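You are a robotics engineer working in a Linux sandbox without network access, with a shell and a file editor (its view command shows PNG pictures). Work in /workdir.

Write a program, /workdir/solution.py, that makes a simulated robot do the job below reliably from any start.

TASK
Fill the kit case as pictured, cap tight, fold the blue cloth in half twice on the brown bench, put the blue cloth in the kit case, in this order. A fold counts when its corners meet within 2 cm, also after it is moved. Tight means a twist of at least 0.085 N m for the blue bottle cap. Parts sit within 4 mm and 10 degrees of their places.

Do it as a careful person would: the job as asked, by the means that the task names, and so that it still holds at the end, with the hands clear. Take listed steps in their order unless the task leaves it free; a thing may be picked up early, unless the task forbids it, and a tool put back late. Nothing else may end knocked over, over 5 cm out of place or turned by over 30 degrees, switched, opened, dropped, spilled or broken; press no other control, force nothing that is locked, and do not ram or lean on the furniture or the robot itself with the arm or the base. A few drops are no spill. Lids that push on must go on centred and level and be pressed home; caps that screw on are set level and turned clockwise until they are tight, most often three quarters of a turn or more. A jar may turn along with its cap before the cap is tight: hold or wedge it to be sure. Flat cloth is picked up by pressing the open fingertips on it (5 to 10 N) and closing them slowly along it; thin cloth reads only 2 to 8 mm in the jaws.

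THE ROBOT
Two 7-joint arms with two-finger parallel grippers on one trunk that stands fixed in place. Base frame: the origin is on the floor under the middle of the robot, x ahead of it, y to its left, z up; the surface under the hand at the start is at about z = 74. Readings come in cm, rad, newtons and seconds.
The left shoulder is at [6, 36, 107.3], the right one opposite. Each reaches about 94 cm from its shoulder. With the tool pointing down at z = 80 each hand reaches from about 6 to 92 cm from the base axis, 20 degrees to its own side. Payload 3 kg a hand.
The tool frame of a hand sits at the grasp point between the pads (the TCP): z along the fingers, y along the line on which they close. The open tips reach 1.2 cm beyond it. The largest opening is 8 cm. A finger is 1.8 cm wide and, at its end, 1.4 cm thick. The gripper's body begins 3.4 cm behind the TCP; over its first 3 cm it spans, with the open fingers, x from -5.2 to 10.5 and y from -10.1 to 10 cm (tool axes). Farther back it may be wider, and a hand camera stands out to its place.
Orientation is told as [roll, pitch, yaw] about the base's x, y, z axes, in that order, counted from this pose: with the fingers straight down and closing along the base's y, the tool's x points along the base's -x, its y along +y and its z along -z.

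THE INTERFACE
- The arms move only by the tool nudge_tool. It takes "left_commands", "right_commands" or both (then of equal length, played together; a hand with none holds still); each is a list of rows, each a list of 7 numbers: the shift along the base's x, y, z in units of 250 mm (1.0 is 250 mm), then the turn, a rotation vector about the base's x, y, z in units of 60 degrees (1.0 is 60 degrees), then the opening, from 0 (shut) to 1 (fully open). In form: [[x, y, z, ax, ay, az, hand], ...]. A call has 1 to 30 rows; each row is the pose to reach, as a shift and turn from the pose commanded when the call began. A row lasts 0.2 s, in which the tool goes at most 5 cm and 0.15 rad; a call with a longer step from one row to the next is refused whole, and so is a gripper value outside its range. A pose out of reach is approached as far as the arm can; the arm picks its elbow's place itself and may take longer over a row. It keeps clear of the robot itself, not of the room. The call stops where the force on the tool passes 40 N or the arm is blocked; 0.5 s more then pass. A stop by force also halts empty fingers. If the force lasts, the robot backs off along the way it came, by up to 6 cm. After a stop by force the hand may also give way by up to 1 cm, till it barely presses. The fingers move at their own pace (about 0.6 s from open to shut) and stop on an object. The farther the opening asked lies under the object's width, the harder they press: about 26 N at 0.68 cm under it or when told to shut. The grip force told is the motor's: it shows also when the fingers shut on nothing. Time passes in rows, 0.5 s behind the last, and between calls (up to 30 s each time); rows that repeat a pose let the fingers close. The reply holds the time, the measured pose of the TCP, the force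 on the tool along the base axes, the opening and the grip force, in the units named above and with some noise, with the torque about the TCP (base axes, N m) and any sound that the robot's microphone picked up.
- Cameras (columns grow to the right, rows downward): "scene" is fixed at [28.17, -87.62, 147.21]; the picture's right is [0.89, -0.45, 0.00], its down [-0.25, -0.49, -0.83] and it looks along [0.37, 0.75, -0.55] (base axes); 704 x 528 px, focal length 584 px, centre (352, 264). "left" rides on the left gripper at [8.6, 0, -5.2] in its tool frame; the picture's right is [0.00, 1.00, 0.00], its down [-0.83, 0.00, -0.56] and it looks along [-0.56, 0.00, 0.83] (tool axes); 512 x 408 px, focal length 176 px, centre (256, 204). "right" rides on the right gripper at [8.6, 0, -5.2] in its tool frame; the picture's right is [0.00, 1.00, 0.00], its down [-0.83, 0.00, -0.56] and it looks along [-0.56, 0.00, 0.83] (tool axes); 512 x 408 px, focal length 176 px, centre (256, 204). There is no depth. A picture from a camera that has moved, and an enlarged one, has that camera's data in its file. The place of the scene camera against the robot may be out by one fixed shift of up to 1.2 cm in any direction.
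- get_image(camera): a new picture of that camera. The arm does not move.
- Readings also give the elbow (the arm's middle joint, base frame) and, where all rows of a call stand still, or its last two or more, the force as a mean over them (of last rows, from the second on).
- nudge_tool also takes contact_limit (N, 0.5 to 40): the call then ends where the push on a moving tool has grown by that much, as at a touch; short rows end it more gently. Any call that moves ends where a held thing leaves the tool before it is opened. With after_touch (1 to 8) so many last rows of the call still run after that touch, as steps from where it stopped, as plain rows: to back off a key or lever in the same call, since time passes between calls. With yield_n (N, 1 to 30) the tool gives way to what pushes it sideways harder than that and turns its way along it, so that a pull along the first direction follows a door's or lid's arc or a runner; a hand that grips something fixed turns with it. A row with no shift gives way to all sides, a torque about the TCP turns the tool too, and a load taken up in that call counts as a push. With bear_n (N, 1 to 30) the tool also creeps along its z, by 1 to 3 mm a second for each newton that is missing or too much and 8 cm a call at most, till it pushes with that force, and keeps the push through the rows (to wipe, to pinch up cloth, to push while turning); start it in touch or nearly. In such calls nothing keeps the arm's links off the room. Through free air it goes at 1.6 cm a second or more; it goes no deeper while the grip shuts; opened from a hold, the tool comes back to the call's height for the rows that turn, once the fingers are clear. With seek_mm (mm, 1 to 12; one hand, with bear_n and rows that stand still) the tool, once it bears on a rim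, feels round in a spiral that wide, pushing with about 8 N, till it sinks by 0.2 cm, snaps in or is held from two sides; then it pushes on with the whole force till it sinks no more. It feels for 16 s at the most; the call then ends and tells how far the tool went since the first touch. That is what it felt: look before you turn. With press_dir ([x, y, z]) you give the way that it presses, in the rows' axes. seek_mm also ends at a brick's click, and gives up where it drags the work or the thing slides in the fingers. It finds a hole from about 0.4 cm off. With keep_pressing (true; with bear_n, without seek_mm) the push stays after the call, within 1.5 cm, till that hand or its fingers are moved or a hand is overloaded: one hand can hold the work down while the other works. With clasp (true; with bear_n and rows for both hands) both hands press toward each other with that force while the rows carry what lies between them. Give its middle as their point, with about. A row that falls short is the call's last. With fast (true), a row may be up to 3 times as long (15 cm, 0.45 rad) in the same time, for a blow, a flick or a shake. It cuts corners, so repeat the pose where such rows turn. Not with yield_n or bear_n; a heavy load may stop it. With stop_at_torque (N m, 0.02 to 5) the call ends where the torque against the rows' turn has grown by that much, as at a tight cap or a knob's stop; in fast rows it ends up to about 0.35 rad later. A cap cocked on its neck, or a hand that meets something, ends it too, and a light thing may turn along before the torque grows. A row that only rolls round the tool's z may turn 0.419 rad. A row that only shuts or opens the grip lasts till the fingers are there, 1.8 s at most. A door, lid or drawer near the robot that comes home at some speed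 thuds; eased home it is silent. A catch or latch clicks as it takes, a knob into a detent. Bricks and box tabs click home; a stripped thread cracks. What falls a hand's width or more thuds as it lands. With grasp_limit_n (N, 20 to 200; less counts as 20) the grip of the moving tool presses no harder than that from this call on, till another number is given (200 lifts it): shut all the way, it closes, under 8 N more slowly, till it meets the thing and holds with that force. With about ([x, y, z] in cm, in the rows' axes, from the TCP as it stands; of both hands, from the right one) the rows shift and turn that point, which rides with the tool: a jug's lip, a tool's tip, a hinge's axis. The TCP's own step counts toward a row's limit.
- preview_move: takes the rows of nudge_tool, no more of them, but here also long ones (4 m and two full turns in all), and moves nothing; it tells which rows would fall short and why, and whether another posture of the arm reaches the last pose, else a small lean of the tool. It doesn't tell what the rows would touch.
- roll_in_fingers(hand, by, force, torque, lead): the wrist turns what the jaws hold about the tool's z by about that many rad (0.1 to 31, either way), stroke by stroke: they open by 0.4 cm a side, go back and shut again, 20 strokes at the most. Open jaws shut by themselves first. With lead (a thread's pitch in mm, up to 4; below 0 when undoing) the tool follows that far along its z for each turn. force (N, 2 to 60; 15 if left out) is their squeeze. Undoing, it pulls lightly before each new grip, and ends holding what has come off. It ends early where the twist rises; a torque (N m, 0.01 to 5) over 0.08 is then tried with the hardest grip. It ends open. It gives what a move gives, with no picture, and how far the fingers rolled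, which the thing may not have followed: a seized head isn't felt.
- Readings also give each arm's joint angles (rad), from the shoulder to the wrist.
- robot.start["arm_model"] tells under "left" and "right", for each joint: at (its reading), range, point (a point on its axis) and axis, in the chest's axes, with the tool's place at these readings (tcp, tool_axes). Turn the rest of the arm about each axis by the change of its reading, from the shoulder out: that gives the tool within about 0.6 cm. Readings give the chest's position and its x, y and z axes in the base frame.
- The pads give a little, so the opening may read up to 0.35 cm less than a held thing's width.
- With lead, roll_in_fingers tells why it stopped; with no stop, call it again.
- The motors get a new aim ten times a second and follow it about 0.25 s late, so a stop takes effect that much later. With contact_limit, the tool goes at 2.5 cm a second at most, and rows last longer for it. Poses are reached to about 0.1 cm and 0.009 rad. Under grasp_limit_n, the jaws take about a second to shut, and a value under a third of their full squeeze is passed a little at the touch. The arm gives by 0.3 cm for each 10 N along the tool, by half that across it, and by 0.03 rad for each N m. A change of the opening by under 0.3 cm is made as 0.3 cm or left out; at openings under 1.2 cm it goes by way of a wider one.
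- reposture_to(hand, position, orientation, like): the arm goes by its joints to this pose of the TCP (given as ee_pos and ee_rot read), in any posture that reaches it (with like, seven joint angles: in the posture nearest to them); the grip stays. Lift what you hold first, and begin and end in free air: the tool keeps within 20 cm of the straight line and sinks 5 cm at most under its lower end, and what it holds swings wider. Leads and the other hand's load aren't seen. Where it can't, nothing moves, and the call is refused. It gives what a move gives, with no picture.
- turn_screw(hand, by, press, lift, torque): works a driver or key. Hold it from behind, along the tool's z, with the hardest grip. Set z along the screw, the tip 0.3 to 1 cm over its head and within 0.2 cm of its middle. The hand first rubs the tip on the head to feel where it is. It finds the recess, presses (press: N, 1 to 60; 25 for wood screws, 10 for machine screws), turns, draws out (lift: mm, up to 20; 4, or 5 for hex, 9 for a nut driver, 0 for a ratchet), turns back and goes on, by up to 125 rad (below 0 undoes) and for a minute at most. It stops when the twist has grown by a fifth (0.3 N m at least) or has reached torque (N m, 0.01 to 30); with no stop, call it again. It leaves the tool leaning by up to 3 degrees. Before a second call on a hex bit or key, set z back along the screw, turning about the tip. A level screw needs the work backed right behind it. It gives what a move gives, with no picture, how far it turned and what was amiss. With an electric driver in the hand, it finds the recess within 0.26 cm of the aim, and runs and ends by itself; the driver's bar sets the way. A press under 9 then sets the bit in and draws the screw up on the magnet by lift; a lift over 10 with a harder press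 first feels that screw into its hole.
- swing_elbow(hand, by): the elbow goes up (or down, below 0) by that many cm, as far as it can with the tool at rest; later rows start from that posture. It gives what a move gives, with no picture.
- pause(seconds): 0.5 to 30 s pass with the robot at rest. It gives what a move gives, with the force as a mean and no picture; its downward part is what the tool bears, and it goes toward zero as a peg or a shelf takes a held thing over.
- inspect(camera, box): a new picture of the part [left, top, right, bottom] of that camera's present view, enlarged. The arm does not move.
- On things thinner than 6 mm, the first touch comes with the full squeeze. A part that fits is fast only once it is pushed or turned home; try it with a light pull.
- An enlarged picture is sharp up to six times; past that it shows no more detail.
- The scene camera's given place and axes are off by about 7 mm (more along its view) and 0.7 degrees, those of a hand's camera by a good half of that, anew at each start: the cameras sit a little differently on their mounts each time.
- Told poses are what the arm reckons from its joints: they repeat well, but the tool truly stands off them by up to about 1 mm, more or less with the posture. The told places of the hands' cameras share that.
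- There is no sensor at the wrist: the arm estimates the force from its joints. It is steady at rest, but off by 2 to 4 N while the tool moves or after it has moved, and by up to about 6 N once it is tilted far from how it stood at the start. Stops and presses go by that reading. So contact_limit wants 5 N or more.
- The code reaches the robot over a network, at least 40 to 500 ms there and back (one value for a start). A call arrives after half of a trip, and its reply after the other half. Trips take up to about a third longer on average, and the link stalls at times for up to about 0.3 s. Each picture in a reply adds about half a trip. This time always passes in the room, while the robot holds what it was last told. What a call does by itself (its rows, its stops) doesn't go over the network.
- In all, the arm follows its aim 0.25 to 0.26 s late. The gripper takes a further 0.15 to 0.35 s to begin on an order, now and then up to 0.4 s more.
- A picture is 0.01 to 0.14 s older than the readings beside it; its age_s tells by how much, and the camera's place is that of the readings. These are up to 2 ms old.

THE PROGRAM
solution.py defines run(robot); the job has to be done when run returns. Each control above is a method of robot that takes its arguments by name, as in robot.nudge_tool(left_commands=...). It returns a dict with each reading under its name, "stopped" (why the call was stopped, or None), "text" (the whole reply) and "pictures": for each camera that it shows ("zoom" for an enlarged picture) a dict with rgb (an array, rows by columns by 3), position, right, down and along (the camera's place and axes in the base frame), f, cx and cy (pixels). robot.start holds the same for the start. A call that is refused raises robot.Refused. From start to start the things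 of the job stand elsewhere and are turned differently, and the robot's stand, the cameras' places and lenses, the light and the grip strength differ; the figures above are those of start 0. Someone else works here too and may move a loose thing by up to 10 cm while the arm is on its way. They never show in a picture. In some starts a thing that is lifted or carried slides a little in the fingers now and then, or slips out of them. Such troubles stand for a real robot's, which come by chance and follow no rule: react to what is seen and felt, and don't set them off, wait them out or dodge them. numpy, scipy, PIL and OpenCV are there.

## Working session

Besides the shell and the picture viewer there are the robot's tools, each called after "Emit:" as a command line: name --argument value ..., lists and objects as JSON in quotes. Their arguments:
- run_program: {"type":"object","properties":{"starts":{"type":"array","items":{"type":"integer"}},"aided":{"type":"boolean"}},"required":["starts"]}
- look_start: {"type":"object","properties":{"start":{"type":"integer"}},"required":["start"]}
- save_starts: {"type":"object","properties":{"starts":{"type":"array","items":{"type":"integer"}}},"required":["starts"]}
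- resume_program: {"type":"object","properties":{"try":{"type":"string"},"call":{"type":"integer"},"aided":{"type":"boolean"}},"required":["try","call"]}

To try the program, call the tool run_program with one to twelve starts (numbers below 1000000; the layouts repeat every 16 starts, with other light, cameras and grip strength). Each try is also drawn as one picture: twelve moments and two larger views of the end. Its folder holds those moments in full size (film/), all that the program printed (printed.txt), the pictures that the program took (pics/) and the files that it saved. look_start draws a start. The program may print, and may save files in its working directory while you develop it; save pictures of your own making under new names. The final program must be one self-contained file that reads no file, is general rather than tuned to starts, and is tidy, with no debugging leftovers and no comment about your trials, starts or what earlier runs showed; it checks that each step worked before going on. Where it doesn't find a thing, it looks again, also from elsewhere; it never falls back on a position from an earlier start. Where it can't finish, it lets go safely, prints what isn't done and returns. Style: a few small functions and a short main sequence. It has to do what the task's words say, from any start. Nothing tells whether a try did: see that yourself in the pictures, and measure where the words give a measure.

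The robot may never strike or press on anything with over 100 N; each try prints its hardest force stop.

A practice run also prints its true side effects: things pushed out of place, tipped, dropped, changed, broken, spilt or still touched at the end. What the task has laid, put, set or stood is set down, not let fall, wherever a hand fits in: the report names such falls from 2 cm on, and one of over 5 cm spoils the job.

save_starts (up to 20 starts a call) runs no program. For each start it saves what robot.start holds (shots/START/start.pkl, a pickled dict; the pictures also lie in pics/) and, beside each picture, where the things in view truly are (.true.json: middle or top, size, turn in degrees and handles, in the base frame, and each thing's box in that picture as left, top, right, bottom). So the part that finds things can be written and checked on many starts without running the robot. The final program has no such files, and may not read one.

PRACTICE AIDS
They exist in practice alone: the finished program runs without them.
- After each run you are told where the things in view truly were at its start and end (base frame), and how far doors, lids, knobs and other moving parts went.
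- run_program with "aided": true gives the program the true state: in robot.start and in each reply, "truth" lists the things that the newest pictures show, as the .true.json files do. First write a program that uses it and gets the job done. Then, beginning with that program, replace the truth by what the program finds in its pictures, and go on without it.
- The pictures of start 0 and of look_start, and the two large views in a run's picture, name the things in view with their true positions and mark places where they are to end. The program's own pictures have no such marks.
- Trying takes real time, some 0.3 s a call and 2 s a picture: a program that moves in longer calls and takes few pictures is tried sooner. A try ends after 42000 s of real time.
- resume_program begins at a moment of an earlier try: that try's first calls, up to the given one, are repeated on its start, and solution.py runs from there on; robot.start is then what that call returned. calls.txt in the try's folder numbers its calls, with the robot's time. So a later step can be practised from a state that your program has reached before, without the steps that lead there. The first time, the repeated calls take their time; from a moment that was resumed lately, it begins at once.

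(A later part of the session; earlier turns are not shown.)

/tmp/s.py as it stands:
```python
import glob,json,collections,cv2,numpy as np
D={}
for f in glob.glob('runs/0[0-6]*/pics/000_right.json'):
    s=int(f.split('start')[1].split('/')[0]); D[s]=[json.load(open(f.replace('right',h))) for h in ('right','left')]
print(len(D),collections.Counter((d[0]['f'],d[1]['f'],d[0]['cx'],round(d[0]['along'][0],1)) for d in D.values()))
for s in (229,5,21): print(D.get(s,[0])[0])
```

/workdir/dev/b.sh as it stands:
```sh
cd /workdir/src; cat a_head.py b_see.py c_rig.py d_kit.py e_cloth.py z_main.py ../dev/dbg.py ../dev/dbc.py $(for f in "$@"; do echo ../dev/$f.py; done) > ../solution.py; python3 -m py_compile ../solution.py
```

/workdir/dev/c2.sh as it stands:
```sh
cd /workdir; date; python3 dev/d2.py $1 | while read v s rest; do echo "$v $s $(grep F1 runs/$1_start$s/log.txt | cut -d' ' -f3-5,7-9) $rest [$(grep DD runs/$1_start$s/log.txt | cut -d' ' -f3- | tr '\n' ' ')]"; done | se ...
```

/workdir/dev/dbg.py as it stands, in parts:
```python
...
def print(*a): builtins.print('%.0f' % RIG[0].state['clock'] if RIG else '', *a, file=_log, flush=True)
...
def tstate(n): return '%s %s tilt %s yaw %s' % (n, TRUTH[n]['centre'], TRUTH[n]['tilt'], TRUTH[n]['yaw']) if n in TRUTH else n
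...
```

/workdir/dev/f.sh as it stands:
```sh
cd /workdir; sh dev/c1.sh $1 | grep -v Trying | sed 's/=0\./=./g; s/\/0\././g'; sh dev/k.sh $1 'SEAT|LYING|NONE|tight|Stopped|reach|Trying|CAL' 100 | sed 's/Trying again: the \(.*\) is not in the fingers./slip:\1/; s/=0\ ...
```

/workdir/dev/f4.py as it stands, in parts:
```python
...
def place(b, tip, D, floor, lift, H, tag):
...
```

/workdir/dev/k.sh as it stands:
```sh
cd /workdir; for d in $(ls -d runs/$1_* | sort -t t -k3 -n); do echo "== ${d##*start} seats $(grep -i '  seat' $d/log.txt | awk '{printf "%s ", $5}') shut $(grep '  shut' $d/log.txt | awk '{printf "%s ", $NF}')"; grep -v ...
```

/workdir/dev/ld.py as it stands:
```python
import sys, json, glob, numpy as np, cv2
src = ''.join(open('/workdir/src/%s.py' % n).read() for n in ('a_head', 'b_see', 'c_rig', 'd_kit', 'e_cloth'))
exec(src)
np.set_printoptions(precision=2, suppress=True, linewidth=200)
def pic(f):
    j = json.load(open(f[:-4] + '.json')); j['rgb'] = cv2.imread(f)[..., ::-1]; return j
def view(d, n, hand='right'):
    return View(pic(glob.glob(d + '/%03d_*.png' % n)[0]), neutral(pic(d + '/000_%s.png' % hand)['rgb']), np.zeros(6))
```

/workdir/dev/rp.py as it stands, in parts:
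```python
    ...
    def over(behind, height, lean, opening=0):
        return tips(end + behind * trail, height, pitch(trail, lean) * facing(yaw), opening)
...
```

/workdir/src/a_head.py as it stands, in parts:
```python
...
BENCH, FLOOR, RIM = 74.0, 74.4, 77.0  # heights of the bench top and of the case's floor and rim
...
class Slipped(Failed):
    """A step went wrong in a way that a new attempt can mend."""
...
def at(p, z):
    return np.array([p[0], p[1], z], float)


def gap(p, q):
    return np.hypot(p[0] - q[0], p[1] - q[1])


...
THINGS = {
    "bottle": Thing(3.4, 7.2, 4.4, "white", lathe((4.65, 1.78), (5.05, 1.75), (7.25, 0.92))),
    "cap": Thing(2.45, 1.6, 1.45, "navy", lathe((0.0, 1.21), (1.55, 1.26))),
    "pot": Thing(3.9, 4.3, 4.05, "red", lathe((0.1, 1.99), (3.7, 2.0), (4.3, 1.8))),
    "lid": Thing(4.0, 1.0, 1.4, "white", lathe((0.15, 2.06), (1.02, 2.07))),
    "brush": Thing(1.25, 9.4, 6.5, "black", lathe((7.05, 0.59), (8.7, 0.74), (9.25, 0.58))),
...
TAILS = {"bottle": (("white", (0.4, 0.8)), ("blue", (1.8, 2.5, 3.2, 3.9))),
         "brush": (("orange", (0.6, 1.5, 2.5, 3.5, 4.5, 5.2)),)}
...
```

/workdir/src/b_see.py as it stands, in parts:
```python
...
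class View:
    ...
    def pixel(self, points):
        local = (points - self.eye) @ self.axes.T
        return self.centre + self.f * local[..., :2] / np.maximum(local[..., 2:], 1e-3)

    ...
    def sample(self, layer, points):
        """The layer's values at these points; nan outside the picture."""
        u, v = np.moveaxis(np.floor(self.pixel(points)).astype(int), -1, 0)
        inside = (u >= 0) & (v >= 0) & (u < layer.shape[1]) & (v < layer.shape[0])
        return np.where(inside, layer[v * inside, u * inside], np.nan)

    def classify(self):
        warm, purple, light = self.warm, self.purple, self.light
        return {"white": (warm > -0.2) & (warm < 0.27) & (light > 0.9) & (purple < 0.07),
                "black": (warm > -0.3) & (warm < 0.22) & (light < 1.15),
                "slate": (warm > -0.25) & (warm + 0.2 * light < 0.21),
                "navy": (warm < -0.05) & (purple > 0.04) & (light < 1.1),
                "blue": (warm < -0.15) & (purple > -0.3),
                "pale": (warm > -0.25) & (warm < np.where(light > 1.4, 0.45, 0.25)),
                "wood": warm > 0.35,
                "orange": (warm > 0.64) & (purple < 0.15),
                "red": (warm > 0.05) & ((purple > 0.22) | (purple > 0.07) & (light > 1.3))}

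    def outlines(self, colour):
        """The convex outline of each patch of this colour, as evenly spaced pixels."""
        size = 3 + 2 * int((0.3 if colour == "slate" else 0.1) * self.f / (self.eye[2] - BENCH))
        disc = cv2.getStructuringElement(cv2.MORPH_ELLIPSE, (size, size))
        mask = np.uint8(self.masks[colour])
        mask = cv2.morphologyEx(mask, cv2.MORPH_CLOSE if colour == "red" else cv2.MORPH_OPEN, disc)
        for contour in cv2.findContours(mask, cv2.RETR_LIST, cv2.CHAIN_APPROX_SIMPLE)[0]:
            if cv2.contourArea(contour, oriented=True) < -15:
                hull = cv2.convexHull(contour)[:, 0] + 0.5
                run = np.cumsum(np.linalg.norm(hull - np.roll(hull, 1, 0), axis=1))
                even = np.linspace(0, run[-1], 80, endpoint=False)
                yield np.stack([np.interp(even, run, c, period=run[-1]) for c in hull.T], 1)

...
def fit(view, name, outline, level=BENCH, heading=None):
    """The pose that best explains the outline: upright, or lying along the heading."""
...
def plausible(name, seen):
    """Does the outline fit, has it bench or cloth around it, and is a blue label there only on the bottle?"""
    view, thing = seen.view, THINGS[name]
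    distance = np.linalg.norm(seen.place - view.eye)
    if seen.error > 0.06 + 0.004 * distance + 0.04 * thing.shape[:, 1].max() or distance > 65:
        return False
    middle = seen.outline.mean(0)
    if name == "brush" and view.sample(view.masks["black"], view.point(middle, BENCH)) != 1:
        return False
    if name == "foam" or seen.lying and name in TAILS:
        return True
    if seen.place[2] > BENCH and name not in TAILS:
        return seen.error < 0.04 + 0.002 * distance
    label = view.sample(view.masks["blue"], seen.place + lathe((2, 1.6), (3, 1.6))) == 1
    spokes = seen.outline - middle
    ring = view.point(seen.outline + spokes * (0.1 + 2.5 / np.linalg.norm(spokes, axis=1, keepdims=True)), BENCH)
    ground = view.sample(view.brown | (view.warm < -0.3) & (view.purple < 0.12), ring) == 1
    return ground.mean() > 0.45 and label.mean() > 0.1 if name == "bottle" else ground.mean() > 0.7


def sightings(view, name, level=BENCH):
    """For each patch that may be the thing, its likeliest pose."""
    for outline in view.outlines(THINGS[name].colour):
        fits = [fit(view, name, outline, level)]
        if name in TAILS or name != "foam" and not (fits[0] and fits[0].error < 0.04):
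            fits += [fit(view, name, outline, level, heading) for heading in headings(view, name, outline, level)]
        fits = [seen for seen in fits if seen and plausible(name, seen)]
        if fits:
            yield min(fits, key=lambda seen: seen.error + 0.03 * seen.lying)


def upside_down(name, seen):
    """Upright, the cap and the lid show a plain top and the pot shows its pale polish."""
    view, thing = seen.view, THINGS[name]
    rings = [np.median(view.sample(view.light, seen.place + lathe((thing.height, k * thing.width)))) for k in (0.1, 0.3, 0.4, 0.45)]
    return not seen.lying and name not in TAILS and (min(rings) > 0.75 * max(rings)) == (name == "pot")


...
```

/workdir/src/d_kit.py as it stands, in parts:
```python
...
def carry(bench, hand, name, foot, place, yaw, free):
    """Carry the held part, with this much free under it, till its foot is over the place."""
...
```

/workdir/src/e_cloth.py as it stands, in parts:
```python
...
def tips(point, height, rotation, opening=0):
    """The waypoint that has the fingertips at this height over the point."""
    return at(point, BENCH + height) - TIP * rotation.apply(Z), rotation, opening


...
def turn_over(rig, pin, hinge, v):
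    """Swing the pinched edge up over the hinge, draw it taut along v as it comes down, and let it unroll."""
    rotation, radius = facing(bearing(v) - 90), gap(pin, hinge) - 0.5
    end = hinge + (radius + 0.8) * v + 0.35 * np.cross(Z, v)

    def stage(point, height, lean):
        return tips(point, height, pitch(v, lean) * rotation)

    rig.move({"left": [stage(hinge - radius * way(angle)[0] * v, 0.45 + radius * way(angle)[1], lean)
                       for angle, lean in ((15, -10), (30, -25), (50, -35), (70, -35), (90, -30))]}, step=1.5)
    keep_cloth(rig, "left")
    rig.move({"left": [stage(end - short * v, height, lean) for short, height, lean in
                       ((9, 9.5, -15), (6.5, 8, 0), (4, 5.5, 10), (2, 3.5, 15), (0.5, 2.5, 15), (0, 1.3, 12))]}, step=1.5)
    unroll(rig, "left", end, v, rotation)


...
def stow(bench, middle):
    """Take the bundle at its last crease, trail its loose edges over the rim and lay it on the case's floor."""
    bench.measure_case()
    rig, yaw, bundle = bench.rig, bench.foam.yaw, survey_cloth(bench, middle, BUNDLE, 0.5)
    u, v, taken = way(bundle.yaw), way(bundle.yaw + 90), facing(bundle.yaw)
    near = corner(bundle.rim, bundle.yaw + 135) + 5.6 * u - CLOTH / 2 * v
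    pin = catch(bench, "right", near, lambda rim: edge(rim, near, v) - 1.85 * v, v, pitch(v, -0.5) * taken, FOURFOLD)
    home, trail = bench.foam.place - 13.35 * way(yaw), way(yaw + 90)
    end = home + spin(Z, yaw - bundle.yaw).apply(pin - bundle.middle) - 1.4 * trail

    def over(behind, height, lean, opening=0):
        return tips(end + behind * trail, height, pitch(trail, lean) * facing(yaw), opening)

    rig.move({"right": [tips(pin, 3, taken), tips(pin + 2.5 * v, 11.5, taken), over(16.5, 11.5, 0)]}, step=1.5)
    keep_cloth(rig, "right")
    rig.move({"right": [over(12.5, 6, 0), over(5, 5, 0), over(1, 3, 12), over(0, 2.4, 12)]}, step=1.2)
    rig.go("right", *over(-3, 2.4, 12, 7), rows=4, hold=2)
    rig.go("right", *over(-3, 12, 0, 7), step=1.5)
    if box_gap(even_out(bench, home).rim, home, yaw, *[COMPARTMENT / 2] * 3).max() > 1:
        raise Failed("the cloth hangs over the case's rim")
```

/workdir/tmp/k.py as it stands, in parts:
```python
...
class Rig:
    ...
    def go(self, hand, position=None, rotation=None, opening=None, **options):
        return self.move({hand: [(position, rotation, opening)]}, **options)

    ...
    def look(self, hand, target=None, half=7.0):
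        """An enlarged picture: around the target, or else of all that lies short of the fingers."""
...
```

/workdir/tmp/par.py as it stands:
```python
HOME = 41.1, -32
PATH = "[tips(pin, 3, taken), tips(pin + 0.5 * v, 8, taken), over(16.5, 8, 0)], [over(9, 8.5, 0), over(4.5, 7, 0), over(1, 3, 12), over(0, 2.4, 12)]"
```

```bash
cd /workdir; cat > tmp/t.py <<'E'
exec(open('/workdir/dev/ld.py').read())
ims = []
def chalk(v, th):
    white = v.masks['white']; size = (int(8 * v.f / (v.eye[2] - BENCH)),) * 2
    around = cv2.blur(v.warm * white, size) / (cv2.blur(1.0 * white, size) + 1e-6)
    return white & (v.warm < around - th)
for n in (298, 302, 306, 310):
    v = view('keep/373pics', n); p = np.array([57.1, -27.5, 74.4]); col = []; w = v.masks['white']
    for th in (0.01, 0.016):
        v.masks['white'] = w; v.masks['white'] = chalk(v, th)
        print(n, th, [(s.place, round(s.error, 3), s.lying, upside_down('lid', s)) for s in sightings(v, 'lid', FLOOR)], [round(f.error, 2) for f in [fit(v, 'lid', o, FLOOR) for o in v.outlines('white')] if f and gap(f.place, p) < 2])
        col.append(cv2.resize(np.uint8(v.masks['white']) * 255, (400, 320)))
    ims.append(np.vstack(col))
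cv2.imwrite('tmp/a.png', np.hstack(ims))
E
python3 tmp/t.py
```

```text
298 0.01 [] [np.float64(0.29)]
298 0.016 [] [np.float64(0.35)]
302 0.01 [(array([ 56.84, -27.08,  74.4 ]), np.float64(0.097), False, np.False_)] [np.float64(0.1)]
302 0.016 [] [np.float64(0.14)]
306 0.01 [(array([80.81, 16.28, 74.4 ]), np.float64(0.141), True, False), (array([ 56.97, -27.05,  74.4 ]), np.float64(0.112), False, np.True_)] [np.float64(0.11)]
306 0.016 [] [np.float64(0.13)]
310 0.01 [] [np.float64(0.18)]
310 0.016 [] [np.float64(0.21)]
```

View /workdir/tmp/a.png

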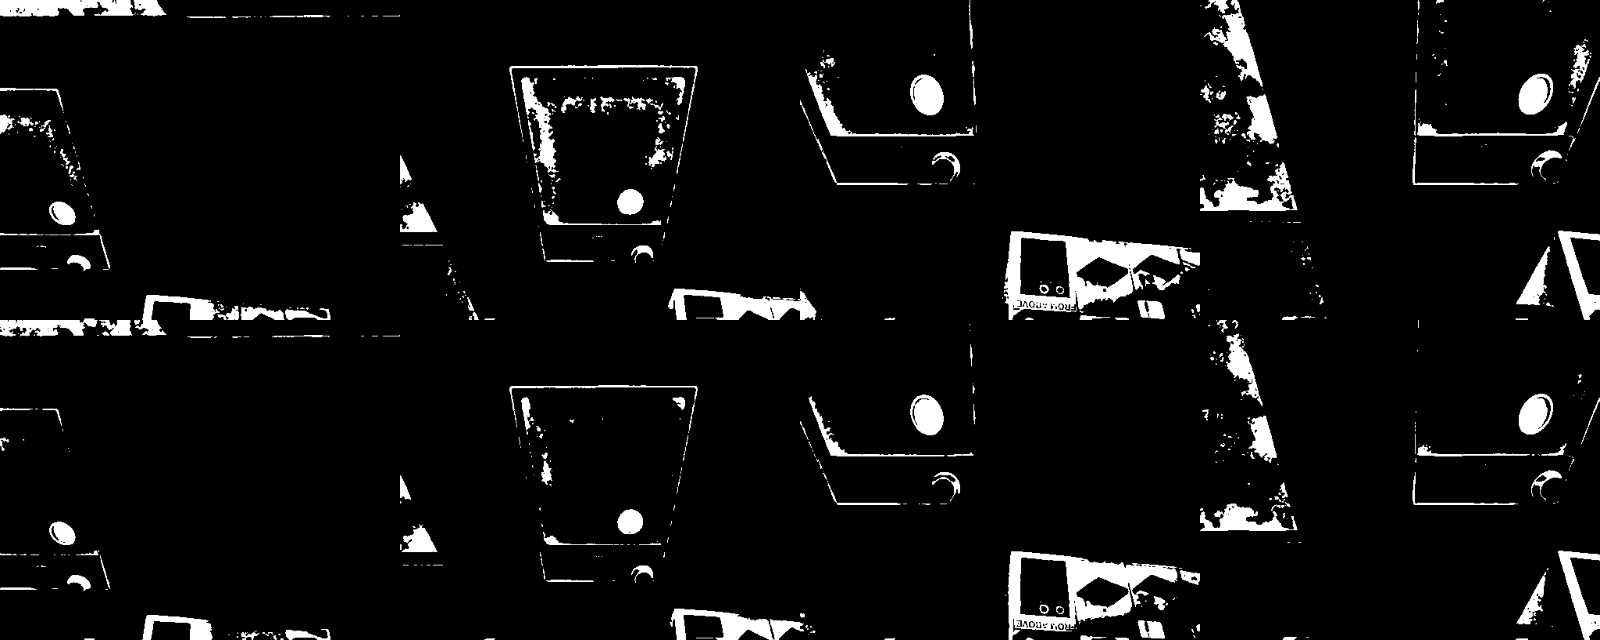

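```bash
cd /workdir; cat > dev/ed.py <<'E'
def sub(f, a, b):
    f = '/workdir/src/%s.py' % f
    s = open(f).read(); assert s.count(a) == 1, (f, a, s.count(a)); open(f, 'w').write(s.replace(a, b))
E
python3 - <<'E'
exec(open('dev/ed.py').read())
sub('b_see', '''        return {"white": (warm > -0.2) & (warm < 0.27) & (light > 0.9) & (purple < 0.07),
''', '''        white, wide = (warm > -0.2) & (warm < 0.27) & (light > 0.9) & (purple < 0.07), (self.span(4),) * 2
        return {"white": white,
                "white on cream": white & ((warm + 0.014) * cv2.blur(1.0 * white, wide) < cv2.blur(warm * white, wide)),
''')
sub('b_see', '''        size = 3 + 2 * int((0.3 if colour == "slate" else 0.1) * self.f / (self.eye[2] - BENCH))
        disc = cv2.getStructuringElement(cv2.MORPH_ELLIPSE, (size, size))
''', '''        disc = cv2.getStructuringElement(cv2.MORPH_ELLIPSE, (self.span(0.3 if colour == "slate" else 0.1),) * 2)
''')
sub('b_see', '''    def classify(self):
''', '''    def span(self, radius):
        """The odd number of pixels across a disc of this radius on the bench."""
        return 3 + 2 * int(radius * self.f / (self.eye[2] - BENCH))

    def classify(self):
''')
sub('b_see', '''    for outline in view.outlines(THINGS[name].colour):
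''', '''    colour = THINGS[name].colour
    for outline in view.outlines("white on cream" if colour == "white" and level == FLOOR else colour):
''')
sub('b_see', '''    if name == "foam" or seen.lying and name in TAILS:
''', '''    if name == "foam" or seen.lying and name in TAILS or name == "lid" and seen.place[2] == FLOOR and not seen.lying:
''')
sub('e_cloth', "tips(pin + 2.5 * v, 11.5, taken), over(16.5, 11.5, 0)]", "tips(pin + 0.5 * v, 8, taken), over(16.5, 8, 0)]")
sub('e_cloth', "[over(12.5, 6, 0), over(5, 5, 0), over(1, 3, 12)", "[over(9, 8.2, 0), over(4.5, 7, 0), over(1, 3, 12)")
sub('e_cloth', "0.35 * np.cross(Z, v)", "0.15 * np.cross(Z, v)")
sub('e_cloth', "(radius + 0.8) * v", "(radius + 0.7) * v")
E
cat > dev/drop.py <<'E'

_seat = seat; DROPPED = []; ST = int((re.findall(r'start(\d+)', os.getcwd()) or [0])[-1])
def seat(bench, name, foot, *a):
    rig, rng = bench.rig, np.random.default_rng(ST)
    if name == WHAT[ST % len(WHAT)] and not DROPPED:
        carry(bench, "right", name, foot, at(bench.foam.place + (rng.uniform(-17, -8), rng.uniform(-3, 6), 0), FLOOR), 80, rng.choice([3, 5, 7]))
        DROPPED.append(1); rig.go("right", opening=8); rig.look("right"); print('DROPPED', tstate(name))
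        raise Slipped("dropped")
    return _seat(bench, name, foot, *a)
WHAT = ("lid", "lid", "bottle")
E
sh dev/b.sh u full drop; sed -n '/^def plausible/,/^def sightings/p' src/b_see.py | tail -12
```

```text
    if name == "foam" or seen.lying and name in TAILS or name == "lid" and seen.place[2] == FLOOR and not seen.lying:
        return True
    if seen.place[2] > BENCH and name not in TAILS:
        return seen.error < 0.04 + 0.002 * distance
    label = view.sample(view.masks["blue"], seen.place + lathe((2, 1.6), (3, 1.6))) == 1
    spokes = seen.outline - middle
    ring = view.point(seen.outline + spokes * (0.1 + 2.5 / np.linalg.norm(spokes, axis=1, keepdims=True)), BENCH)
    ground = view.sample(view.brown | (view.warm < -0.3) & (view.purple < 0.12), ring) == 1
    return ground.mean() > 0.45 and label.mean() > 0.1 if name == "bottle" else ground.mean() > 0.7


def sightings(view, name, level=BENCH):
```

```bash
cd /workdir; python3 - <<'E'
exec(open('dev/ed.py').read())
sub('b_see', '''    ground = view.sample(view.brown | (view.warm < -0.3) & (view.purple < 0.12), ring) == 1
''', '''    ground = view.sample(view.brown | (view.warm < -0.3) & (view.purple < 0.12) | (seen.place[2] == FLOOR), ring) == 1
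''')
E
sh dev/b.sh u full drop
```

```text
(no output)
```

Emit:
run_program --starts '[376,377,378,379,380,381,382,383,384,385,386,387]' --aided true

```text
start 376: the program ran to its end; ended at 775 s after 379 calls; force stops 0; side effects: none; picture: runs/202_start376/film.png
truly, at the start (base frame, cm): silver dip bottle middle [47.5, 26.4, 77.6], turned -97.0 degrees; red polish pot middle [53.3, 19.0, 76.1], turned 121.0 degrees; round brush middle [74.3, 18.1, 79.2], turned 71.0 degrees; blue bottle cap middle [42.1, 16.7, 74.8], turned 82.0 degrees; white pot lid middle [69.8, 35.3, 74.5], turned 95.0 degrees; blue cloth middle [56.9, -2.9, 74.0], its own corners [[41.0, 12.6, 74.1], [41.5, -17.7, 74.1], [71.9, -17.8, 74.1], [71.4, 12.5, 74.1]], 100% lying open; brown bench top [69.0, -2.0, 74.0], turned -90.0 degrees; kit case top [51.0, -32.0, 74.4], turned -90.0 degrees; care kit leaflet middle [87.7, -13.6, 87.3], turned -102.0 degrees; kit case middle [54.0, -32.0, 75.5], turned -90.0 degrees; brush block middle [74.3, 18.1, 75.2], turned -109.0 degrees
truly, at the end (base frame, cm): silver dip bottle middle [64.7, -25.4, 78.0], turned -124.0 degrees; red polish pot middle [64.7, -32.6, 76.5], turned 140.0 degrees; round brush middle [64.7, -39.0, 79.1], turned 75.0 degrees; blue bottle cap middle [64.7, -25.4, 81.0], turned -100.0 degrees; white pot lid middle [64.7, -32.6, 78.5], turned 139.0 degrees; blue cloth middle [51.0, -32.2, 75.1], its own corners [[44.0, -25.1, 74.5], [44.6, -25.1, 74.8], [44.2, -24.7, 74.9], [44.1, -24.9, 74.5]], 24% lying open; brown bench top [69.0, -2.0, 74.0], turned -90.0 degrees; kit case top [51.2, -32.0, 74.4], turned -90.0 degrees; kit case middle [54.2, -32.0, 75.5], turned -90.0 degrees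; care kit leaflet middle [87.7, -13.6, 87.3], turned -102.0 degrees

start 377: the program ran to its end; ended at 170 s after 86 calls; force stops 0; side effects: none; picture: runs/202_start377/film.png
truly, at the start (base frame, cm): silver dip bottle middle [47.3, 23.5, 77.6], turned 160.0 degrees; red polish pot middle [38.3, 24.5, 76.1], turned -163.0 degrees; round brush middle [71.7, 18.7, 79.2], turned 104.0 degrees; blue bottle cap middle [56.7, 24.3, 74.8], turned -17.0 degrees; white pot lid middle [64.1, 21.4, 74.5], turned -71.0 degrees; blue cloth middle [57.1, -3.5, 74.0], its own corners [[39.9, 10.6, 74.1], [43.0, -19.5, 74.1], [73.3, -17.0, 74.1], [70.2, 13.1, 74.1]], 100% lying open; brown bench top [69.0, -2.0, 74.0], turned -90.0 degrees; kit case top [51.0, -32.0, 74.4], turned -90.0 degrees; kit case middle [54.0, -32.0, 75.5], turned -90.0 degrees; brush block middle [71.7, 18.7, 75.2], turned -76.0 degrees
truly, at the end (base frame, cm): silver dip bottle middle [50.3, -31.8, 78.0], turned -165.0 degrees; red polish pot middle [38.3, 24.5, 76.1], turned -163.0 degrees; round brush middle [71.7, 18.7, 79.2], turned 104.0 degrees; blue bottle cap middle [56.7, 24.3, 74.8], turned -17.0 degrees; white pot lid middle [64.1, 21.4, 74.5], turned -71.0 degrees; blue cloth middle [57.1, -3.5, 74.0], its own corners [[39.9, 10.6, 74.1], [43.0, -19.5, 74.1], [73.3, -17.0, 74.1], [70.2, 13.1, 74.1]], 100% lying open; brown bench top [69.0, -2.0, 74.0], turned -90.0 degrees; kit case top [51.0, -32.0, 74.4], turned -90.0 degrees; kit case middle [54.0, -32.0, 75.5], turned -90.0 degrees

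start 378: the program ran to its end; ended at 946 s after 482 calls; force stops 0; side effects: none; picture: runs/202_start378/film.png
truly, at the start (base frame, cm): silver dip bottle middle [39.0, 36.7, 77.6], turned -144.0 degrees; red polish pot middle [48.9, 32.5, 76.1], turned -74.0 degrees; round brush middle [51.5, 39.3, 79.2], turned 96.0 degrees; blue bottle cap middle [42.9, 53.5, 74.8], turned 52.0 degrees; white pot lid middle [35.7, 28.6, 74.5], turned -115.0 degrees; blue cloth middle [53.0, 6.7, 74.0], its own corners [[36.9, 22.0, 74.1], [37.7, -8.2, 74.1], [68.1, -8.0, 74.1], [67.3, 22.2, 74.1]], 100% lying open; brown bench top [64.0, 8.0, 74.0], turned -90.0 degrees; kit case top [46.0, -22.0, 74.4], turned -90.0 degrees; brush block middle [51.5, 39.3, 75.2], turned -84.0 degrees; kit case middle [49.0, -22.0, 75.5], turned -90.0 degrees; care kit leaflet middle [82.1, 19.5, 87.3], turned -103.0 degrees
truly, at the end (base frame, cm): silver dip bottle middle [59.6, -15.5, 78.0], turned 178.0 degrees; red polish pot middle [59.6, -22.5, 76.5], turned -118.0 degrees; round brush middle [59.5, -29.1, 79.1], turned 87.0 degrees; blue bottle cap middle [59.6, -15.5, 81.0], turned 175.0 degrees; white pot lid middle [59.6, -22.5, 78.5], turned -40.0 degrees; blue cloth middle [45.9, -21.7, 75.0], its own corners [[38.8, -14.5, 74.6], [39.3, -14.5, 75.0], [38.9, -14.6, 75.1], [39.3, -14.2, 74.5]], 25% lying open; brown bench top [64.0, 8.0, 74.0], turned -90.0 degrees; kit case top [46.1, -22.0, 74.4], turned -90.0 degrees; kit case middle [49.1, -22.0, 75.5], turned -90.0 degrees; brush block middle [51.5, 39.3, 75.2], turned -84.0 degrees

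start 379: the program ran to its end; ended at 845 s after 436 calls; force stops 0; side effects: none; picture: runs/202_start379/film.png
truly, at the start (base frame, cm): silver dip bottle middle [42.0, 29.3, 77.6], turned -95.0 degrees; red polish pot middle [34.4, 24.6, 76.1], turned -80.0 degrees; round brush middle [64.6, 17.7, 79.2], turned 72.0 degrees; blue bottle cap middle [47.8, 33.0, 74.8], turned 84.0 degrees; white pot lid middle [54.4, 28.5, 74.5], turned -67.0 degrees; blue cloth middle [46.6, -3.7, 74.0], its own corners [[29.9, 10.9, 74.1], [32.0, -19.3, 74.1], [62.3, -17.8, 74.1], [60.2, 12.4, 74.1]], 100% lying open; brown bench top [59.0, -2.0, 74.0], turned -90.0 degrees; kit case top [41.0, -32.0, 74.4], turned -90.0 degrees; care kit leaflet middle [78.2, -11.0, 87.3], turned -97.0 degrees; brush block middle [64.6, 17.7, 75.2], turned -108.0 degrees; kit case middle [44.0, -32.0, 75.5], turned -90.0 degrees
truly, at the end (base frame, cm): silver dip bottle middle [54.7, -25.4, 78.0], turned 23.0 degrees; red polish pot middle [54.6, -32.6, 76.5], turned -76.0 degrees; round brush middle [54.6, -39.1, 79.1], turned 75.0 degrees; blue bottle cap middle [54.7, -25.4, 81.0], turned 100.0 degrees; white pot lid middle [54.6, -32.6, 78.5], turned -2.0 degrees; blue cloth middle [40.9, -31.7, 75.0], its own corners [[33.5, -24.7, 74.5], [34.2, -24.8, 74.9], [33.6, -24.6, 75.2], [33.6, -24.7, 74.5]], 24% lying open; brown bench top [59.0, -2.0, 74.0], turned -90.0 degrees; kit case top [41.2, -32.0, 74.4], turned -90.0 degrees; kit case middle [44.2, -32.0, 75.5], turned -90.0 degrees; care kit leaflet middle [78.2, -11.0, 87.3], turned -97.0 degrees

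start 380: the program ran to its end; ended at 181 s after 98 calls; force stops 0; side effects: none; picture: runs/202_start380/film.png
truly, at the start (base frame, cm): silver dip bottle middle [64.6, 27.9, 77.6], turned -18.0 degrees; red polish pot middle [48.7, 21.5, 76.1], turned 161.0 degrees; round brush middle [70.7, 20.5, 79.2], turned 67.0 degrees; blue bottle cap middle [58.5, 32.6, 74.8], turned -101.0 degrees; white pot lid middle [44.9, 28.4, 74.5], turned -148.0 degrees; blue cloth middle [49.7, -7.0, 74.0], its own corners [[31.3, 5.4, 74.1], [37.2, -24.3, 74.1], [67.1, -18.9, 74.1], [61.2, 10.8, 74.1]], 100% lying open; brown bench top [64.0, -7.0, 74.0], turned -90.0 degrees; kit case top [46.0, -37.0, 74.4], turned -90.0 degrees; care kit leaflet middle [84.4, -12.3, 87.3], turned -87.0 degrees; brush block middle [70.7, 20.5, 75.2], turned -113.0 degrees; kit case middle [49.0, -37.0, 75.5], turned -90.0 degrees
truly, at the end (base frame, cm): silver dip bottle middle [44.3, -39.8, 78.0], turned -23.0 degrees; red polish pot middle [48.7, 21.5, 76.1], turned 161.0 degrees; round brush middle [70.7, 20.5, 79.2], turned 67.0 degrees; blue bottle cap middle [58.5, 32.6, 74.8], turned -101.0 degrees; white pot lid middle [44.9, 28.4, 74.5], turned -148.0 degrees; blue cloth middle [49.7, -7.0, 74.0], its own corners [[31.3, 5.4, 74.1], [37.2, -24.3, 74.1], [67.1, -18.9, 74.1], [61.2, 10.8, 74.1]], 100% lying open; brown bench top [64.0, -7.0, 74.0], turned -90.0 degrees; kit case top [46.0, -37.0, 74.4], turned -90.0 degrees; kit case middle [49.0, -37.0, 75.5], turned -90.0 degrees

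start 381: the program ran to its end; ended at 925 s after 472 calls; force stops 0; side effects: none; picture: runs/202_start381/film.png
truly, at the start (base frame, cm): silver dip bottle middle [49.0, 33.3, 77.6], turned 43.0 degrees; red polish pot middle [53.9, 23.8, 76.1], turned -135.0 degrees; round brush middle [63.9, 19.2, 79.2], turned 95.0 degrees; blue bottle cap middle [47.2, 21.2, 74.8], turned 39.0 degrees; white pot lid middle [64.6, 34.8, 74.5], turned 169.0 degrees; blue cloth middle [57.0, -3.2, 74.0], its own corners [[39.2, 10.1, 74.1], [43.6, -19.8, 74.1], [73.7, -16.0, 74.1], [69.4, 13.9, 74.1]], 100% lying open; brown bench top [69.0, -2.0, 74.0], turned -90.0 degrees; kit case top [51.0, -32.0, 74.4], turned -90.0 degrees; brush block middle [63.9, 19.2, 75.2], turned -85.0 degrees; kit case middle [54.0, -32.0, 75.5], turned -90.0 degrees; care kit leaflet middle [88.5, 1.6, 87.3], turned -79.0 degrees
truly, at the end (base frame, cm): silver dip bottle middle [64.5, -25.4, 78.0], turned -4.0 degrees; red polish pot middle [64.7, -32.4, 76.5], turned -130.0 degrees; round brush middle [64.6, -38.9, 79.1], turned -51.0 degrees; blue bottle cap middle [64.5, -25.4, 81.0], turned -126.0 degrees; white pot lid middle [64.7, -32.4, 78.5], turned 180.0 degrees; blue cloth middle [50.9, -32.5, 75.0], its own corners [[43.5, -25.7, 74.6], [44.3, -25.4, 74.8], [44.0, -25.3, 74.9], [44.0, -25.3, 74.5]], 24% lying open; brown bench top [69.0, -2.0, 74.0], turned -90.0 degrees; kit case top [51.2, -32.0, 74.4], turned -90.0 degrees; kit case middle [54.2, -32.0, 75.5], turned -90.0 degrees

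start 382: the program ran to its end; ended at 739 s after 398 calls; force stops 0; side effects: none; picture: runs/202_start382/film.png
truly, at the start (base frame, cm): silver dip bottle middle [62.8, 29.0, 77.6], turned -15.0 degrees; red polish pot middle [58.5, 36.8, 76.1], turned 176.0 degrees; round brush middle [51.1, 27.1, 79.2], turned 98.0 degrees; blue bottle cap middle [31.4, 29.9, 74.8], turned -59.0 degrees; white pot lid middle [40.1, 24.7, 74.5], turned -43.0 degrees; blue cloth middle [43.3, 0.8, 74.0], its own corners [[28.4, 17.2, 74.1], [27.0, -13.0, 74.1], [57.3, -15.0, 74.1], [58.7, 15.2, 74.1]], 100% lying open; brown bench top [54.0, -2.0, 74.0], turned -90.0 degrees; kit case top [36.0, -32.0, 74.4], turned -90.0 degrees; brush block middle [51.1, 27.1, 75.2], turned -82.0 degrees; care kit leaflet middle [70.1, -4.0, 87.3], turned -90.0 degrees; kit case middle [39.0, -32.0, 75.5], turned -90.0 degrees
truly, at the end (base frame, cm): silver dip bottle middle [49.6, -25.6, 78.0], turned 107.0 degrees; red polish pot middle [49.5, -32.7, 76.5], turned 146.0 degrees; round brush middle [49.5, -39.0, 79.1], turned 82.0 degrees; blue bottle cap middle [49.6, -25.6, 81.0], turned -140.0 degrees; white pot lid middle [49.5, -32.7, 78.5], turned -30.0 degrees; blue cloth middle [35.7, -31.9, 75.0], its own corners [[28.4, -24.9, 74.6], [28.9, -24.9, 75.1], [28.6, -25.0, 75.2], [28.7, -24.6, 74.5]], 24% lying open; brown bench top [54.0, -2.0, 74.0], turned -90.0 degrees; kit case top [36.1, -32.0, 74.4], turned -90.0 degrees; kit case middle [39.1, -32.0, 75.5], turned -90.0 degrees; brush block middle [51.1, 27.1, 75.2], turned -82.0 degrees; care kit leaflet middle [70.1, -4.0, 87.3], turned -90.0 degrees

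start 383: the program ran to its end; ended at 200 s after 96 calls; force stops 0; side effects: none; picture: runs/202_start383/film.png
truly, at the start (base frame, cm): silver dip bottle middle [58.3, 35.1, 77.6], turned 6.0 degrees; red polish pot middle [40.9, 33.1, 76.1], turned 111.0 degrees; round brush middle [58.0, 19.9, 79.2], turned 88.0 degrees; blue bottle cap middle [33.4, 16.9, 74.8], turned -130.0 degrees; white pot lid middle [25.6, 20.6, 74.5], turned 136.0 degrees; blue cloth middle [41.8, -2.0, 74.0], its own corners [[24.9, 12.4, 74.1], [27.4, -17.8, 74.1], [57.7, -15.9, 74.1], [55.2, 14.3, 74.1]], 100% lying open; brown bench top [54.0, -2.0, 74.0], turned -90.0 degrees; kit case top [36.0, -32.0, 74.4], turned -90.0 degrees; care kit leaflet middle [73.2, -14.8, 87.3], turned -95.0 degrees; brush block middle [58.0, 19.9, 75.2], turned -92.0 degrees; kit case middle [39.0, -32.0, 75.5], turned -90.0 degrees
truly, at the end (base frame, cm): silver dip bottle middle [32.7, -27.7, 78.0], turned -13.0 degrees; red polish pot middle [40.9, 33.1, 76.1], turned 111.0 degrees; round brush middle [58.0, 19.9, 79.2], turned 88.0 degrees; blue bottle cap middle [33.4, 16.9, 74.8], turned -130.0 degrees; white pot lid middle [25.6, 20.6, 74.5], turned 136.0 degrees; blue cloth middle [41.8, -2.0, 74.0], its own corners [[24.9, 12.4, 74.1], [27.4, -17.8, 74.1], [57.7, -15.9, 74.1], [55.2, 14.3, 74.1]], 100% lying open; brown bench top [54.0, -2.0, 74.0], turned -90.0 degrees; kit case top [36.0, -32.0, 74.4], turned -90.0 degrees; kit case middle [39.0, -32.0, 75.5], turned -90.0 degrees; care kit leaflet middle [73.2, -14.8, 87.3], turned -95.0 degrees

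start 384: the program ran to its end; ended at 735 s after 393 calls; force stops 0; side effects: none; picture: runs/202_start384/film.png
truly, at the start (base frame, cm): silver dip bottle middle [71.6, 45.4, 77.6], turned 162.0 degrees; red polish pot middle [42.6, 40.7, 76.1], turned 57.0 degrees; round brush middle [70.7, 36.8, 79.2], turned 89.0 degrees; blue bottle cap middle [42.3, 31.1, 74.8], turned 29.0 degrees; white pot lid middle [52.6, 33.1, 74.5], turned 79.0 degrees; blue cloth middle [51.8, 6.5, 74.0], its own corners [[35.5, 21.6, 74.1], [36.8, -8.7, 74.1], [67.1, -8.0, 74.1], [65.9, 22.2, 74.1]], 100% lying open; brown bench top [64.0, 8.0, 74.0], turned -90.0 degrees; kit case top [46.0, -22.0, 74.4], turned -90.0 degrees; kit case middle [49.0, -22.0, 75.5], turned -90.0 degrees; care kit leaflet middle [84.4, -3.9, 87.3], turned -85.0 degrees; brush block middle [70.7, 36.8, 75.2], turned -91.0 degrees
truly, at the end (base frame, cm): silver dip bottle middle [59.6, -15.4, 78.0], turned -155.0 degrees; red polish pot middle [59.6, -22.5, 76.5], turned 43.0 degrees; round brush middle [59.4, -29.0, 79.1], turned 79.0 degrees; blue bottle cap middle [59.6, -15.4, 81.0], turned 126.0 degrees; white pot lid middle [59.6, -22.5, 78.5], turned 95.0 degrees; blue cloth middle [45.8, -22.2, 75.0], its own corners [[39.2, -14.9, 74.6], [39.6, -14.5, 74.8], [39.2, -14.5, 75.1], [39.3, -14.9, 74.5]], 25% lying open; brown bench top [64.0, 8.0, 74.0], turned -90.0 degrees; kit case top [46.1, -21.9, 74.4], turned -90.0 degrees; kit case middle [49.1, -21.9, 75.5], turned -90.0 degrees; care kit leaflet middle [84.4, -3.9, 87.3], turned -85.0 degrees; brush block middle [70.7, 36.8, 75.2], turned -92.0 degrees

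start 385: the program ran to its end; ended at 848 s after 423 calls; force stops 0; side effects: none; picture: runs/202_start385/film.png
truly, at the start (base frame, cm): silver dip bottle middle [55.4, 30.1, 77.6], turned 78.0 degrees; red polish pot middle [65.5, 22.0, 76.1], turned 85.0 degrees; round brush middle [71.9, 18.4, 79.2], turned 70.0 degrees; blue bottle cap middle [52.2, 22.5, 74.8], turned 43.0 degrees; white pot lid middle [76.3, 31.2, 74.5], turned -166.0 degrees; blue cloth middle [60.6, -1.2, 74.0], its own corners [[44.3, 13.9, 74.1], [45.5, -16.3, 74.1], [75.9, -15.7, 74.1], [74.7, 14.5, 74.1]], 100% lying open; brown bench top [79.0, -2.0, 74.0], turned -90.0 degrees; kit case top [61.0, -32.0, 74.4], turned -90.0 degrees; brush block middle [71.9, 18.4, 75.2], turned -110.0 degrees; kit case middle [64.0, -32.0, 75.5], turned -90.0 degrees
truly, at the end (base frame, cm): silver dip bottle middle [74.7, -25.4, 78.0], turned 49.0 degrees; red polish pot middle [74.7, -32.5, 76.5], turned 115.0 degrees; round brush middle [74.6, -39.1, 79.1], turned 89.0 degrees; blue bottle cap middle [74.7, -25.4, 81.0], turned -130.0 degrees; white pot lid middle [74.7, -32.5, 78.5], turned -75.0 degrees; blue cloth middle [60.9, -31.7, 75.0], its own corners [[53.5, -24.4, 74.5], [54.5, -24.5, 75.1], [54.1, -24.5, 75.3], [53.9, -24.4, 74.5]], 25% lying open; brown bench top [79.0, -2.0, 74.0], turned -90.0 degrees; kit case top [61.1, -32.0, 74.4], turned -90.0 degrees; kit case middle [64.1, -32.0, 75.5], turned -90.0 degrees

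start 386: the program ran to its end; ended at 184 s after 98 calls; force stops 0; side effects: none; picture: runs/202_start386/film.png
truly, at the start (base frame, cm): silver dip bottle middle [42.5, 35.9, 77.6], turned 15.0 degrees; red polish pot middle [39.1, 20.5, 76.1], turned -105.0 degrees; round brush middle [58.3, 29.7, 79.2], turned 72.0 degrees; blue bottle cap middle [45.2, 17.8, 74.8], turned 147.0 degrees; white pot lid middle [51.2, 25.2, 74.5], turned -174.0 degrees; blue cloth middle [47.2, -3.1, 74.0], its own corners [[30.1, 11.1, 74.1], [33.0, -19.0, 74.1], [63.3, -16.7, 74.1], [60.4, 13.4, 74.1]], 100% lying open; brown bench top [59.0, -2.0, 74.0], turned -90.0 degrees; kit case top [41.0, -32.0, 74.4], turned -90.0 degrees; brush block middle [58.3, 29.7, 75.2], turned -108.0 degrees; care kit leaflet middle [77.1, 8.0, 87.3], turned -101.0 degrees; kit case middle [44.0, -32.0, 75.5], turned -90.0 degrees
truly, at the end (base frame, cm): silver dip bottle middle [39.5, -31.7, 78.0], turned 3.0 degrees; red polish pot middle [39.1, 20.5, 76.1], turned -105.0 degrees; round brush middle [58.3, 29.7, 79.2], turned 72.0 degrees; blue bottle cap middle [45.2, 17.8, 74.8], turned 147.0 degrees; white pot lid middle [51.2, 25.2, 74.5], turned -174.0 degrees; blue cloth middle [47.2, -3.1, 74.0], its own corners [[30.1, 11.1, 74.1], [33.0, -19.0, 74.1], [63.3, -16.7, 74.1], [60.4, 13.4, 74.1]], 100% lying open; brown bench top [59.0, -2.0, 74.0], turned -90.0 degrees; kit case top [41.0, -32.0, 74.4], turned -90.0 degrees; kit case middle [44.0, -32.0, 75.5], turned -90.0 degrees; brush block middle [58.3, 29.7, 75.2], turned -108.0 degrees

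start 387: the program ran to its end; ended at 873 s after 440 calls; force stops 0; side effects: none; picture: runs/202_start387/film.png
truly, at the start (base frame, cm): silver dip bottle middle [39.7, 26.0, 77.6], turned 147.0 degrees; red polish pot middle [69.7, 16.2, 76.2], turned 85.0 degrees; round brush middle [51.9, 34.2, 79.2], turned 119.0 degrees; blue bottle cap middle [64.9, 40.7, 74.8], turned 70.0 degrees; white pot lid middle [40.7, 39.1, 74.5], turned 68.0 degrees; blue cloth middle [57.2, 5.3, 74.0], its own corners [[40.7, 20.2, 74.1], [42.4, -10.1, 74.1], [72.7, -9.0, 74.1], [71.1, 21.2, 74.1]], 100% lying open; brown bench top [64.0, 3.0, 74.0], turned -90.0 degrees; kit case top [46.0, -27.0, 74.4], turned -90.0 degrees; brush block middle [51.9, 34.2, 75.2], turned -61.0 degrees; kit case middle [49.0, -27.0, 75.5], turned -90.0 degrees
truly, at the end (base frame, cm): silver dip bottle middle [59.7, -20.5, 78.0], turned -91.0 degrees; red polish pot middle [59.7, -27.5, 76.5], turned 113.0 degrees; round brush middle [59.6, -34.1, 79.1], turned 114.0 degrees; blue bottle cap middle [59.7, -20.5, 81.0], turned -3.0 degrees; white pot lid middle [59.7, -27.5, 78.5], turned 120.0 degrees; blue cloth middle [45.7, -26.4, 75.0], its own corners [[38.6, -19.1, 74.6], [39.4, -19.0, 75.2], [38.9, -19.2, 75.4], [39.1, -19.0, 74.5]], 25% lying open; brown bench top [64.0, 3.0, 74.0], turned -90.0 degrees; kit case top [46.1, -27.0, 74.4], turned -90.0 degrees; kit case middle [49.1, -27.0, 75.5], turned -90.0 degrees; brush block middle [51.9, 34.2, 75.2], turned -61.0 degrees; care kit leaflet middle [83.7, -9.0, 87.3], turned -94.0 degrees
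```

```bash
cd /workdir; sh dev/c2.sh 202 | head -13 | grep ' L '; echo; sh dev/f.sh 202 | tail -13 | cut -c1-260; for s in 377 380 383 386; do cp -r runs/202_start$s/pics keep/${s}pics; done; cat > tmp/t.py <<'E'
exec(open('/workdir/dev/ld.py').read())
ims = []
for s, p in ((377, (50.3, -31.8)), (380, (44.3, -39.8)), (383, (32.7, -27.7)), (386, (39.5, -31.7))):
    d = 'keep/%dpics' % s; ns = sorted(int(f.split('/')[-1][:3]) for f in glob.glob(d + '/*.png'))[-4:]
    for n in ns:
        v = view(d, n)
        print(s, n, [(s.place, round(s.error, 3), s.lying) for s in sightings(v, 'bottle', FLOOR)], [round(f.error, 2) for f in [fit(v, 'bottle', o, FLOOR) for o in v.outlines('white on cream')] if f and gap(f.place, p) < 3])
    v = view(d, ns[1]); u, w = v.pixel(at(p, 78)).astype(int); sl = np.s_[max(w - 64, 0):w + 64, u - 80:u + 80]
    ims.append(np.vstack([cv2.resize(cv2.imread(glob.glob(d + '/%03d*.png' % ns[1])[0])[sl], (400, 320)), cv2.resize(np.uint8(np.dstack([v.masks['white on cream']] * 3))[sl] * 255, (400, 320))]))
cv2.imwrite('tmp/a.png', np.hstack(ims))
E
python3 tmp/t.py
```

```text
- 376 L 3 -1 R 7 8 B -2 0 -3|0 3 -2 =.9 C -1 6 0|-2 -4 -14 =1.6 t1.4/.17=.36 t0.6/.28=.35 s1.3 1.3 .2 > -1 5 1|-2 -2 2 =.7 [85 85 88 83 ]
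- 378 L -1 -2 R 7 3 B -5 -3 -5|-1 1 -5 =1.0 C -3 1 -3|-5 -5 -18 =2.0 t1.2/.21=.47 t0.6/.22=.65 s1.6 1.6 .2 > -5 0 -4|-3 -3 -4 =.8 [89 88 90 84 ]
- 379 L 3 -4 R 11 4 B -2 1 -5|-3 1 -6 =1.2 C 0 6 -1|-1 -2 -16 =1.7 t1.2/.18=.45 t0.5/.25=.38 s1.6 1.6 .2 > -1 6 0|0 -1 1 =.8 [89 86 90 83 ]
- 381 L -5 -5 R 9 3 B -7 -2 -6|-4 0 -6 =1.2 C -4 4 -2|-5 -3 -16 =1.8 t1.5/.11=.48 t0.3/.28=.51 s1.4 1.4 .2 > -5 3 0|-4 -1 0 =.9 [90 85 90 83 ]
- 382 L 3 -2 R 4 7 B -3 -4 -4|0 -3 -6 =1.0 C -2 3 1|-3 -3 -16 =1.7 t1.3/.17=.39 t0.4/.33=.64 s1.6 1.6 .2 > -3 2 -1|-3 -3 -4 =.8 [89 89 86 83 ]
- 384 L 3 -1 R 6 7 B 0 -3 -4|0 5 -2 =.8 C 0 4 -1|0 0 -13 =1.5 t1.5/.13=.53 t0.6/.26=.36 s1.5 1.5 .2 > -1 3 -1|0 4 4 =.7 [84 84 89 82 ]
- 385 L -1 -2 R 5 6 B -5 0 -3|0 2 -5 =.8 C -2 7 5|-1 -2 -14 =1.7 t1.4/.17=.28 t0.5/.30=.36 s1.4 1.4 .2 > -4 6 2|0 -1 -1 =1.2 [89 89 91 84 ]
- 387 L -1 -2 R 7 4 B -4 0 -2|0 3 -4 =.9 C -4 4 0|-2 -2 -15 =1.7 t1.6/.13=.34 t0.5/.27=.37 s1.5 1.5 .4 > -5 3 -2|-1 0 -2 =1.0 [87 87 90 83 ]


376 1 2 1 2 1 t0.3.17=.23 t0.7.17=.22 ; slip:pot; Trying again: dropped.
377 ; Trying again: dropped.; Stopped, as the bottle is not in sight. Not done: filling the case, the first fold, the second fold,
378 1 1 3 6 1 t0.5.15=.2 t0.5.19=.25 ; slip:bottle; slip:bottle; locate #250 right lid NONE lid [35.7, 28.6, 74.5] tilt 0 yaw -115.0; Trying again: dropped.; SEAT lid True 6 [80.3 80.35 79.88] [0.11 0.06] 0.84
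379 1 1 1 1 8 t0.3.15=.23 t0.2.18=.2 ; tight False [ 54.61 -25.44 81.3 ]; Trying again: dropped.; SEAT brush True 8 [83.32 83.32 80.92] [-0.03 -0.03] 0.99
380 ; Trying again: dropped.; Stopped, as the bottle is not in sight. Not done: filling the case, the first fold, the second fold,
381 1 3 1 1 5 t0.7.15=.24 t0.5.12=.24 ; Trying again: dropped.; locate #306 right brush [3.88 2.5 ] 33 LYING -147; locate #314 left brush [3.73 2.71] 34 LYING -145; SEAT brush True 5 [83.28 83.29 80.88] [0.11 0.09] 0.99
382 1 2 1 1 1 t0.7.18=.24 t0.5.16=.21 ; tight False [ 49.67 -25.53 81.38]; Trying again: dropped.
383 ; Trying again: dropped.; Stopped, as the bottle is not in sight. Not done: filling the case, the first fold, the second fold,
384 1 1 1 1 2 t0.7.15=.19 t0.6.13=.24 ; Trying again: dropped.
385 1 2 1 1 4 t0.1.19=.24 t0.4.19=.2 ; Trying again: dropped.; #230 left hand out of reach, approached as far as the arm can: row 8 (row 8: the arm is stretched;; SEAT brush True 4 [83.17 83.22 80.92] [ 0.11 -0.05] 0.98
386 ; Trying again: dropped.; Stopped, as the bottle is not in sight. Not done: filling the case, the first fold, the second fold,
387 1 5 1 1 1 t0.5.13=.22 t0.6.12=.22 ; SEAT cap True 5 [82.94 82.96 82.1 ] [ 0.09 -0.05] 1.13; tight False [ 59.61 -20.35 81.3 ]; Trying again: dropped.
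377 100 [] []
377 104 [] [np.float64(0.12)]
377 106 [] []
377 108 [] []
380 112 [] []
380 115 [] [np.float64(0.1)]
380 119 [(array([80.49, 12.8 , 74.4 ]), np.float64(0.334), True)] []
380 123 [] []
383 111 [] [np.float64(0.4)]
383 114 [] [np.float64(0.18)]
383 117 [] []
383 120 [] []
386 113 [] []
386 117 [] [np.float64(0.08)]
386 119 [] []
386 123 [] []
```

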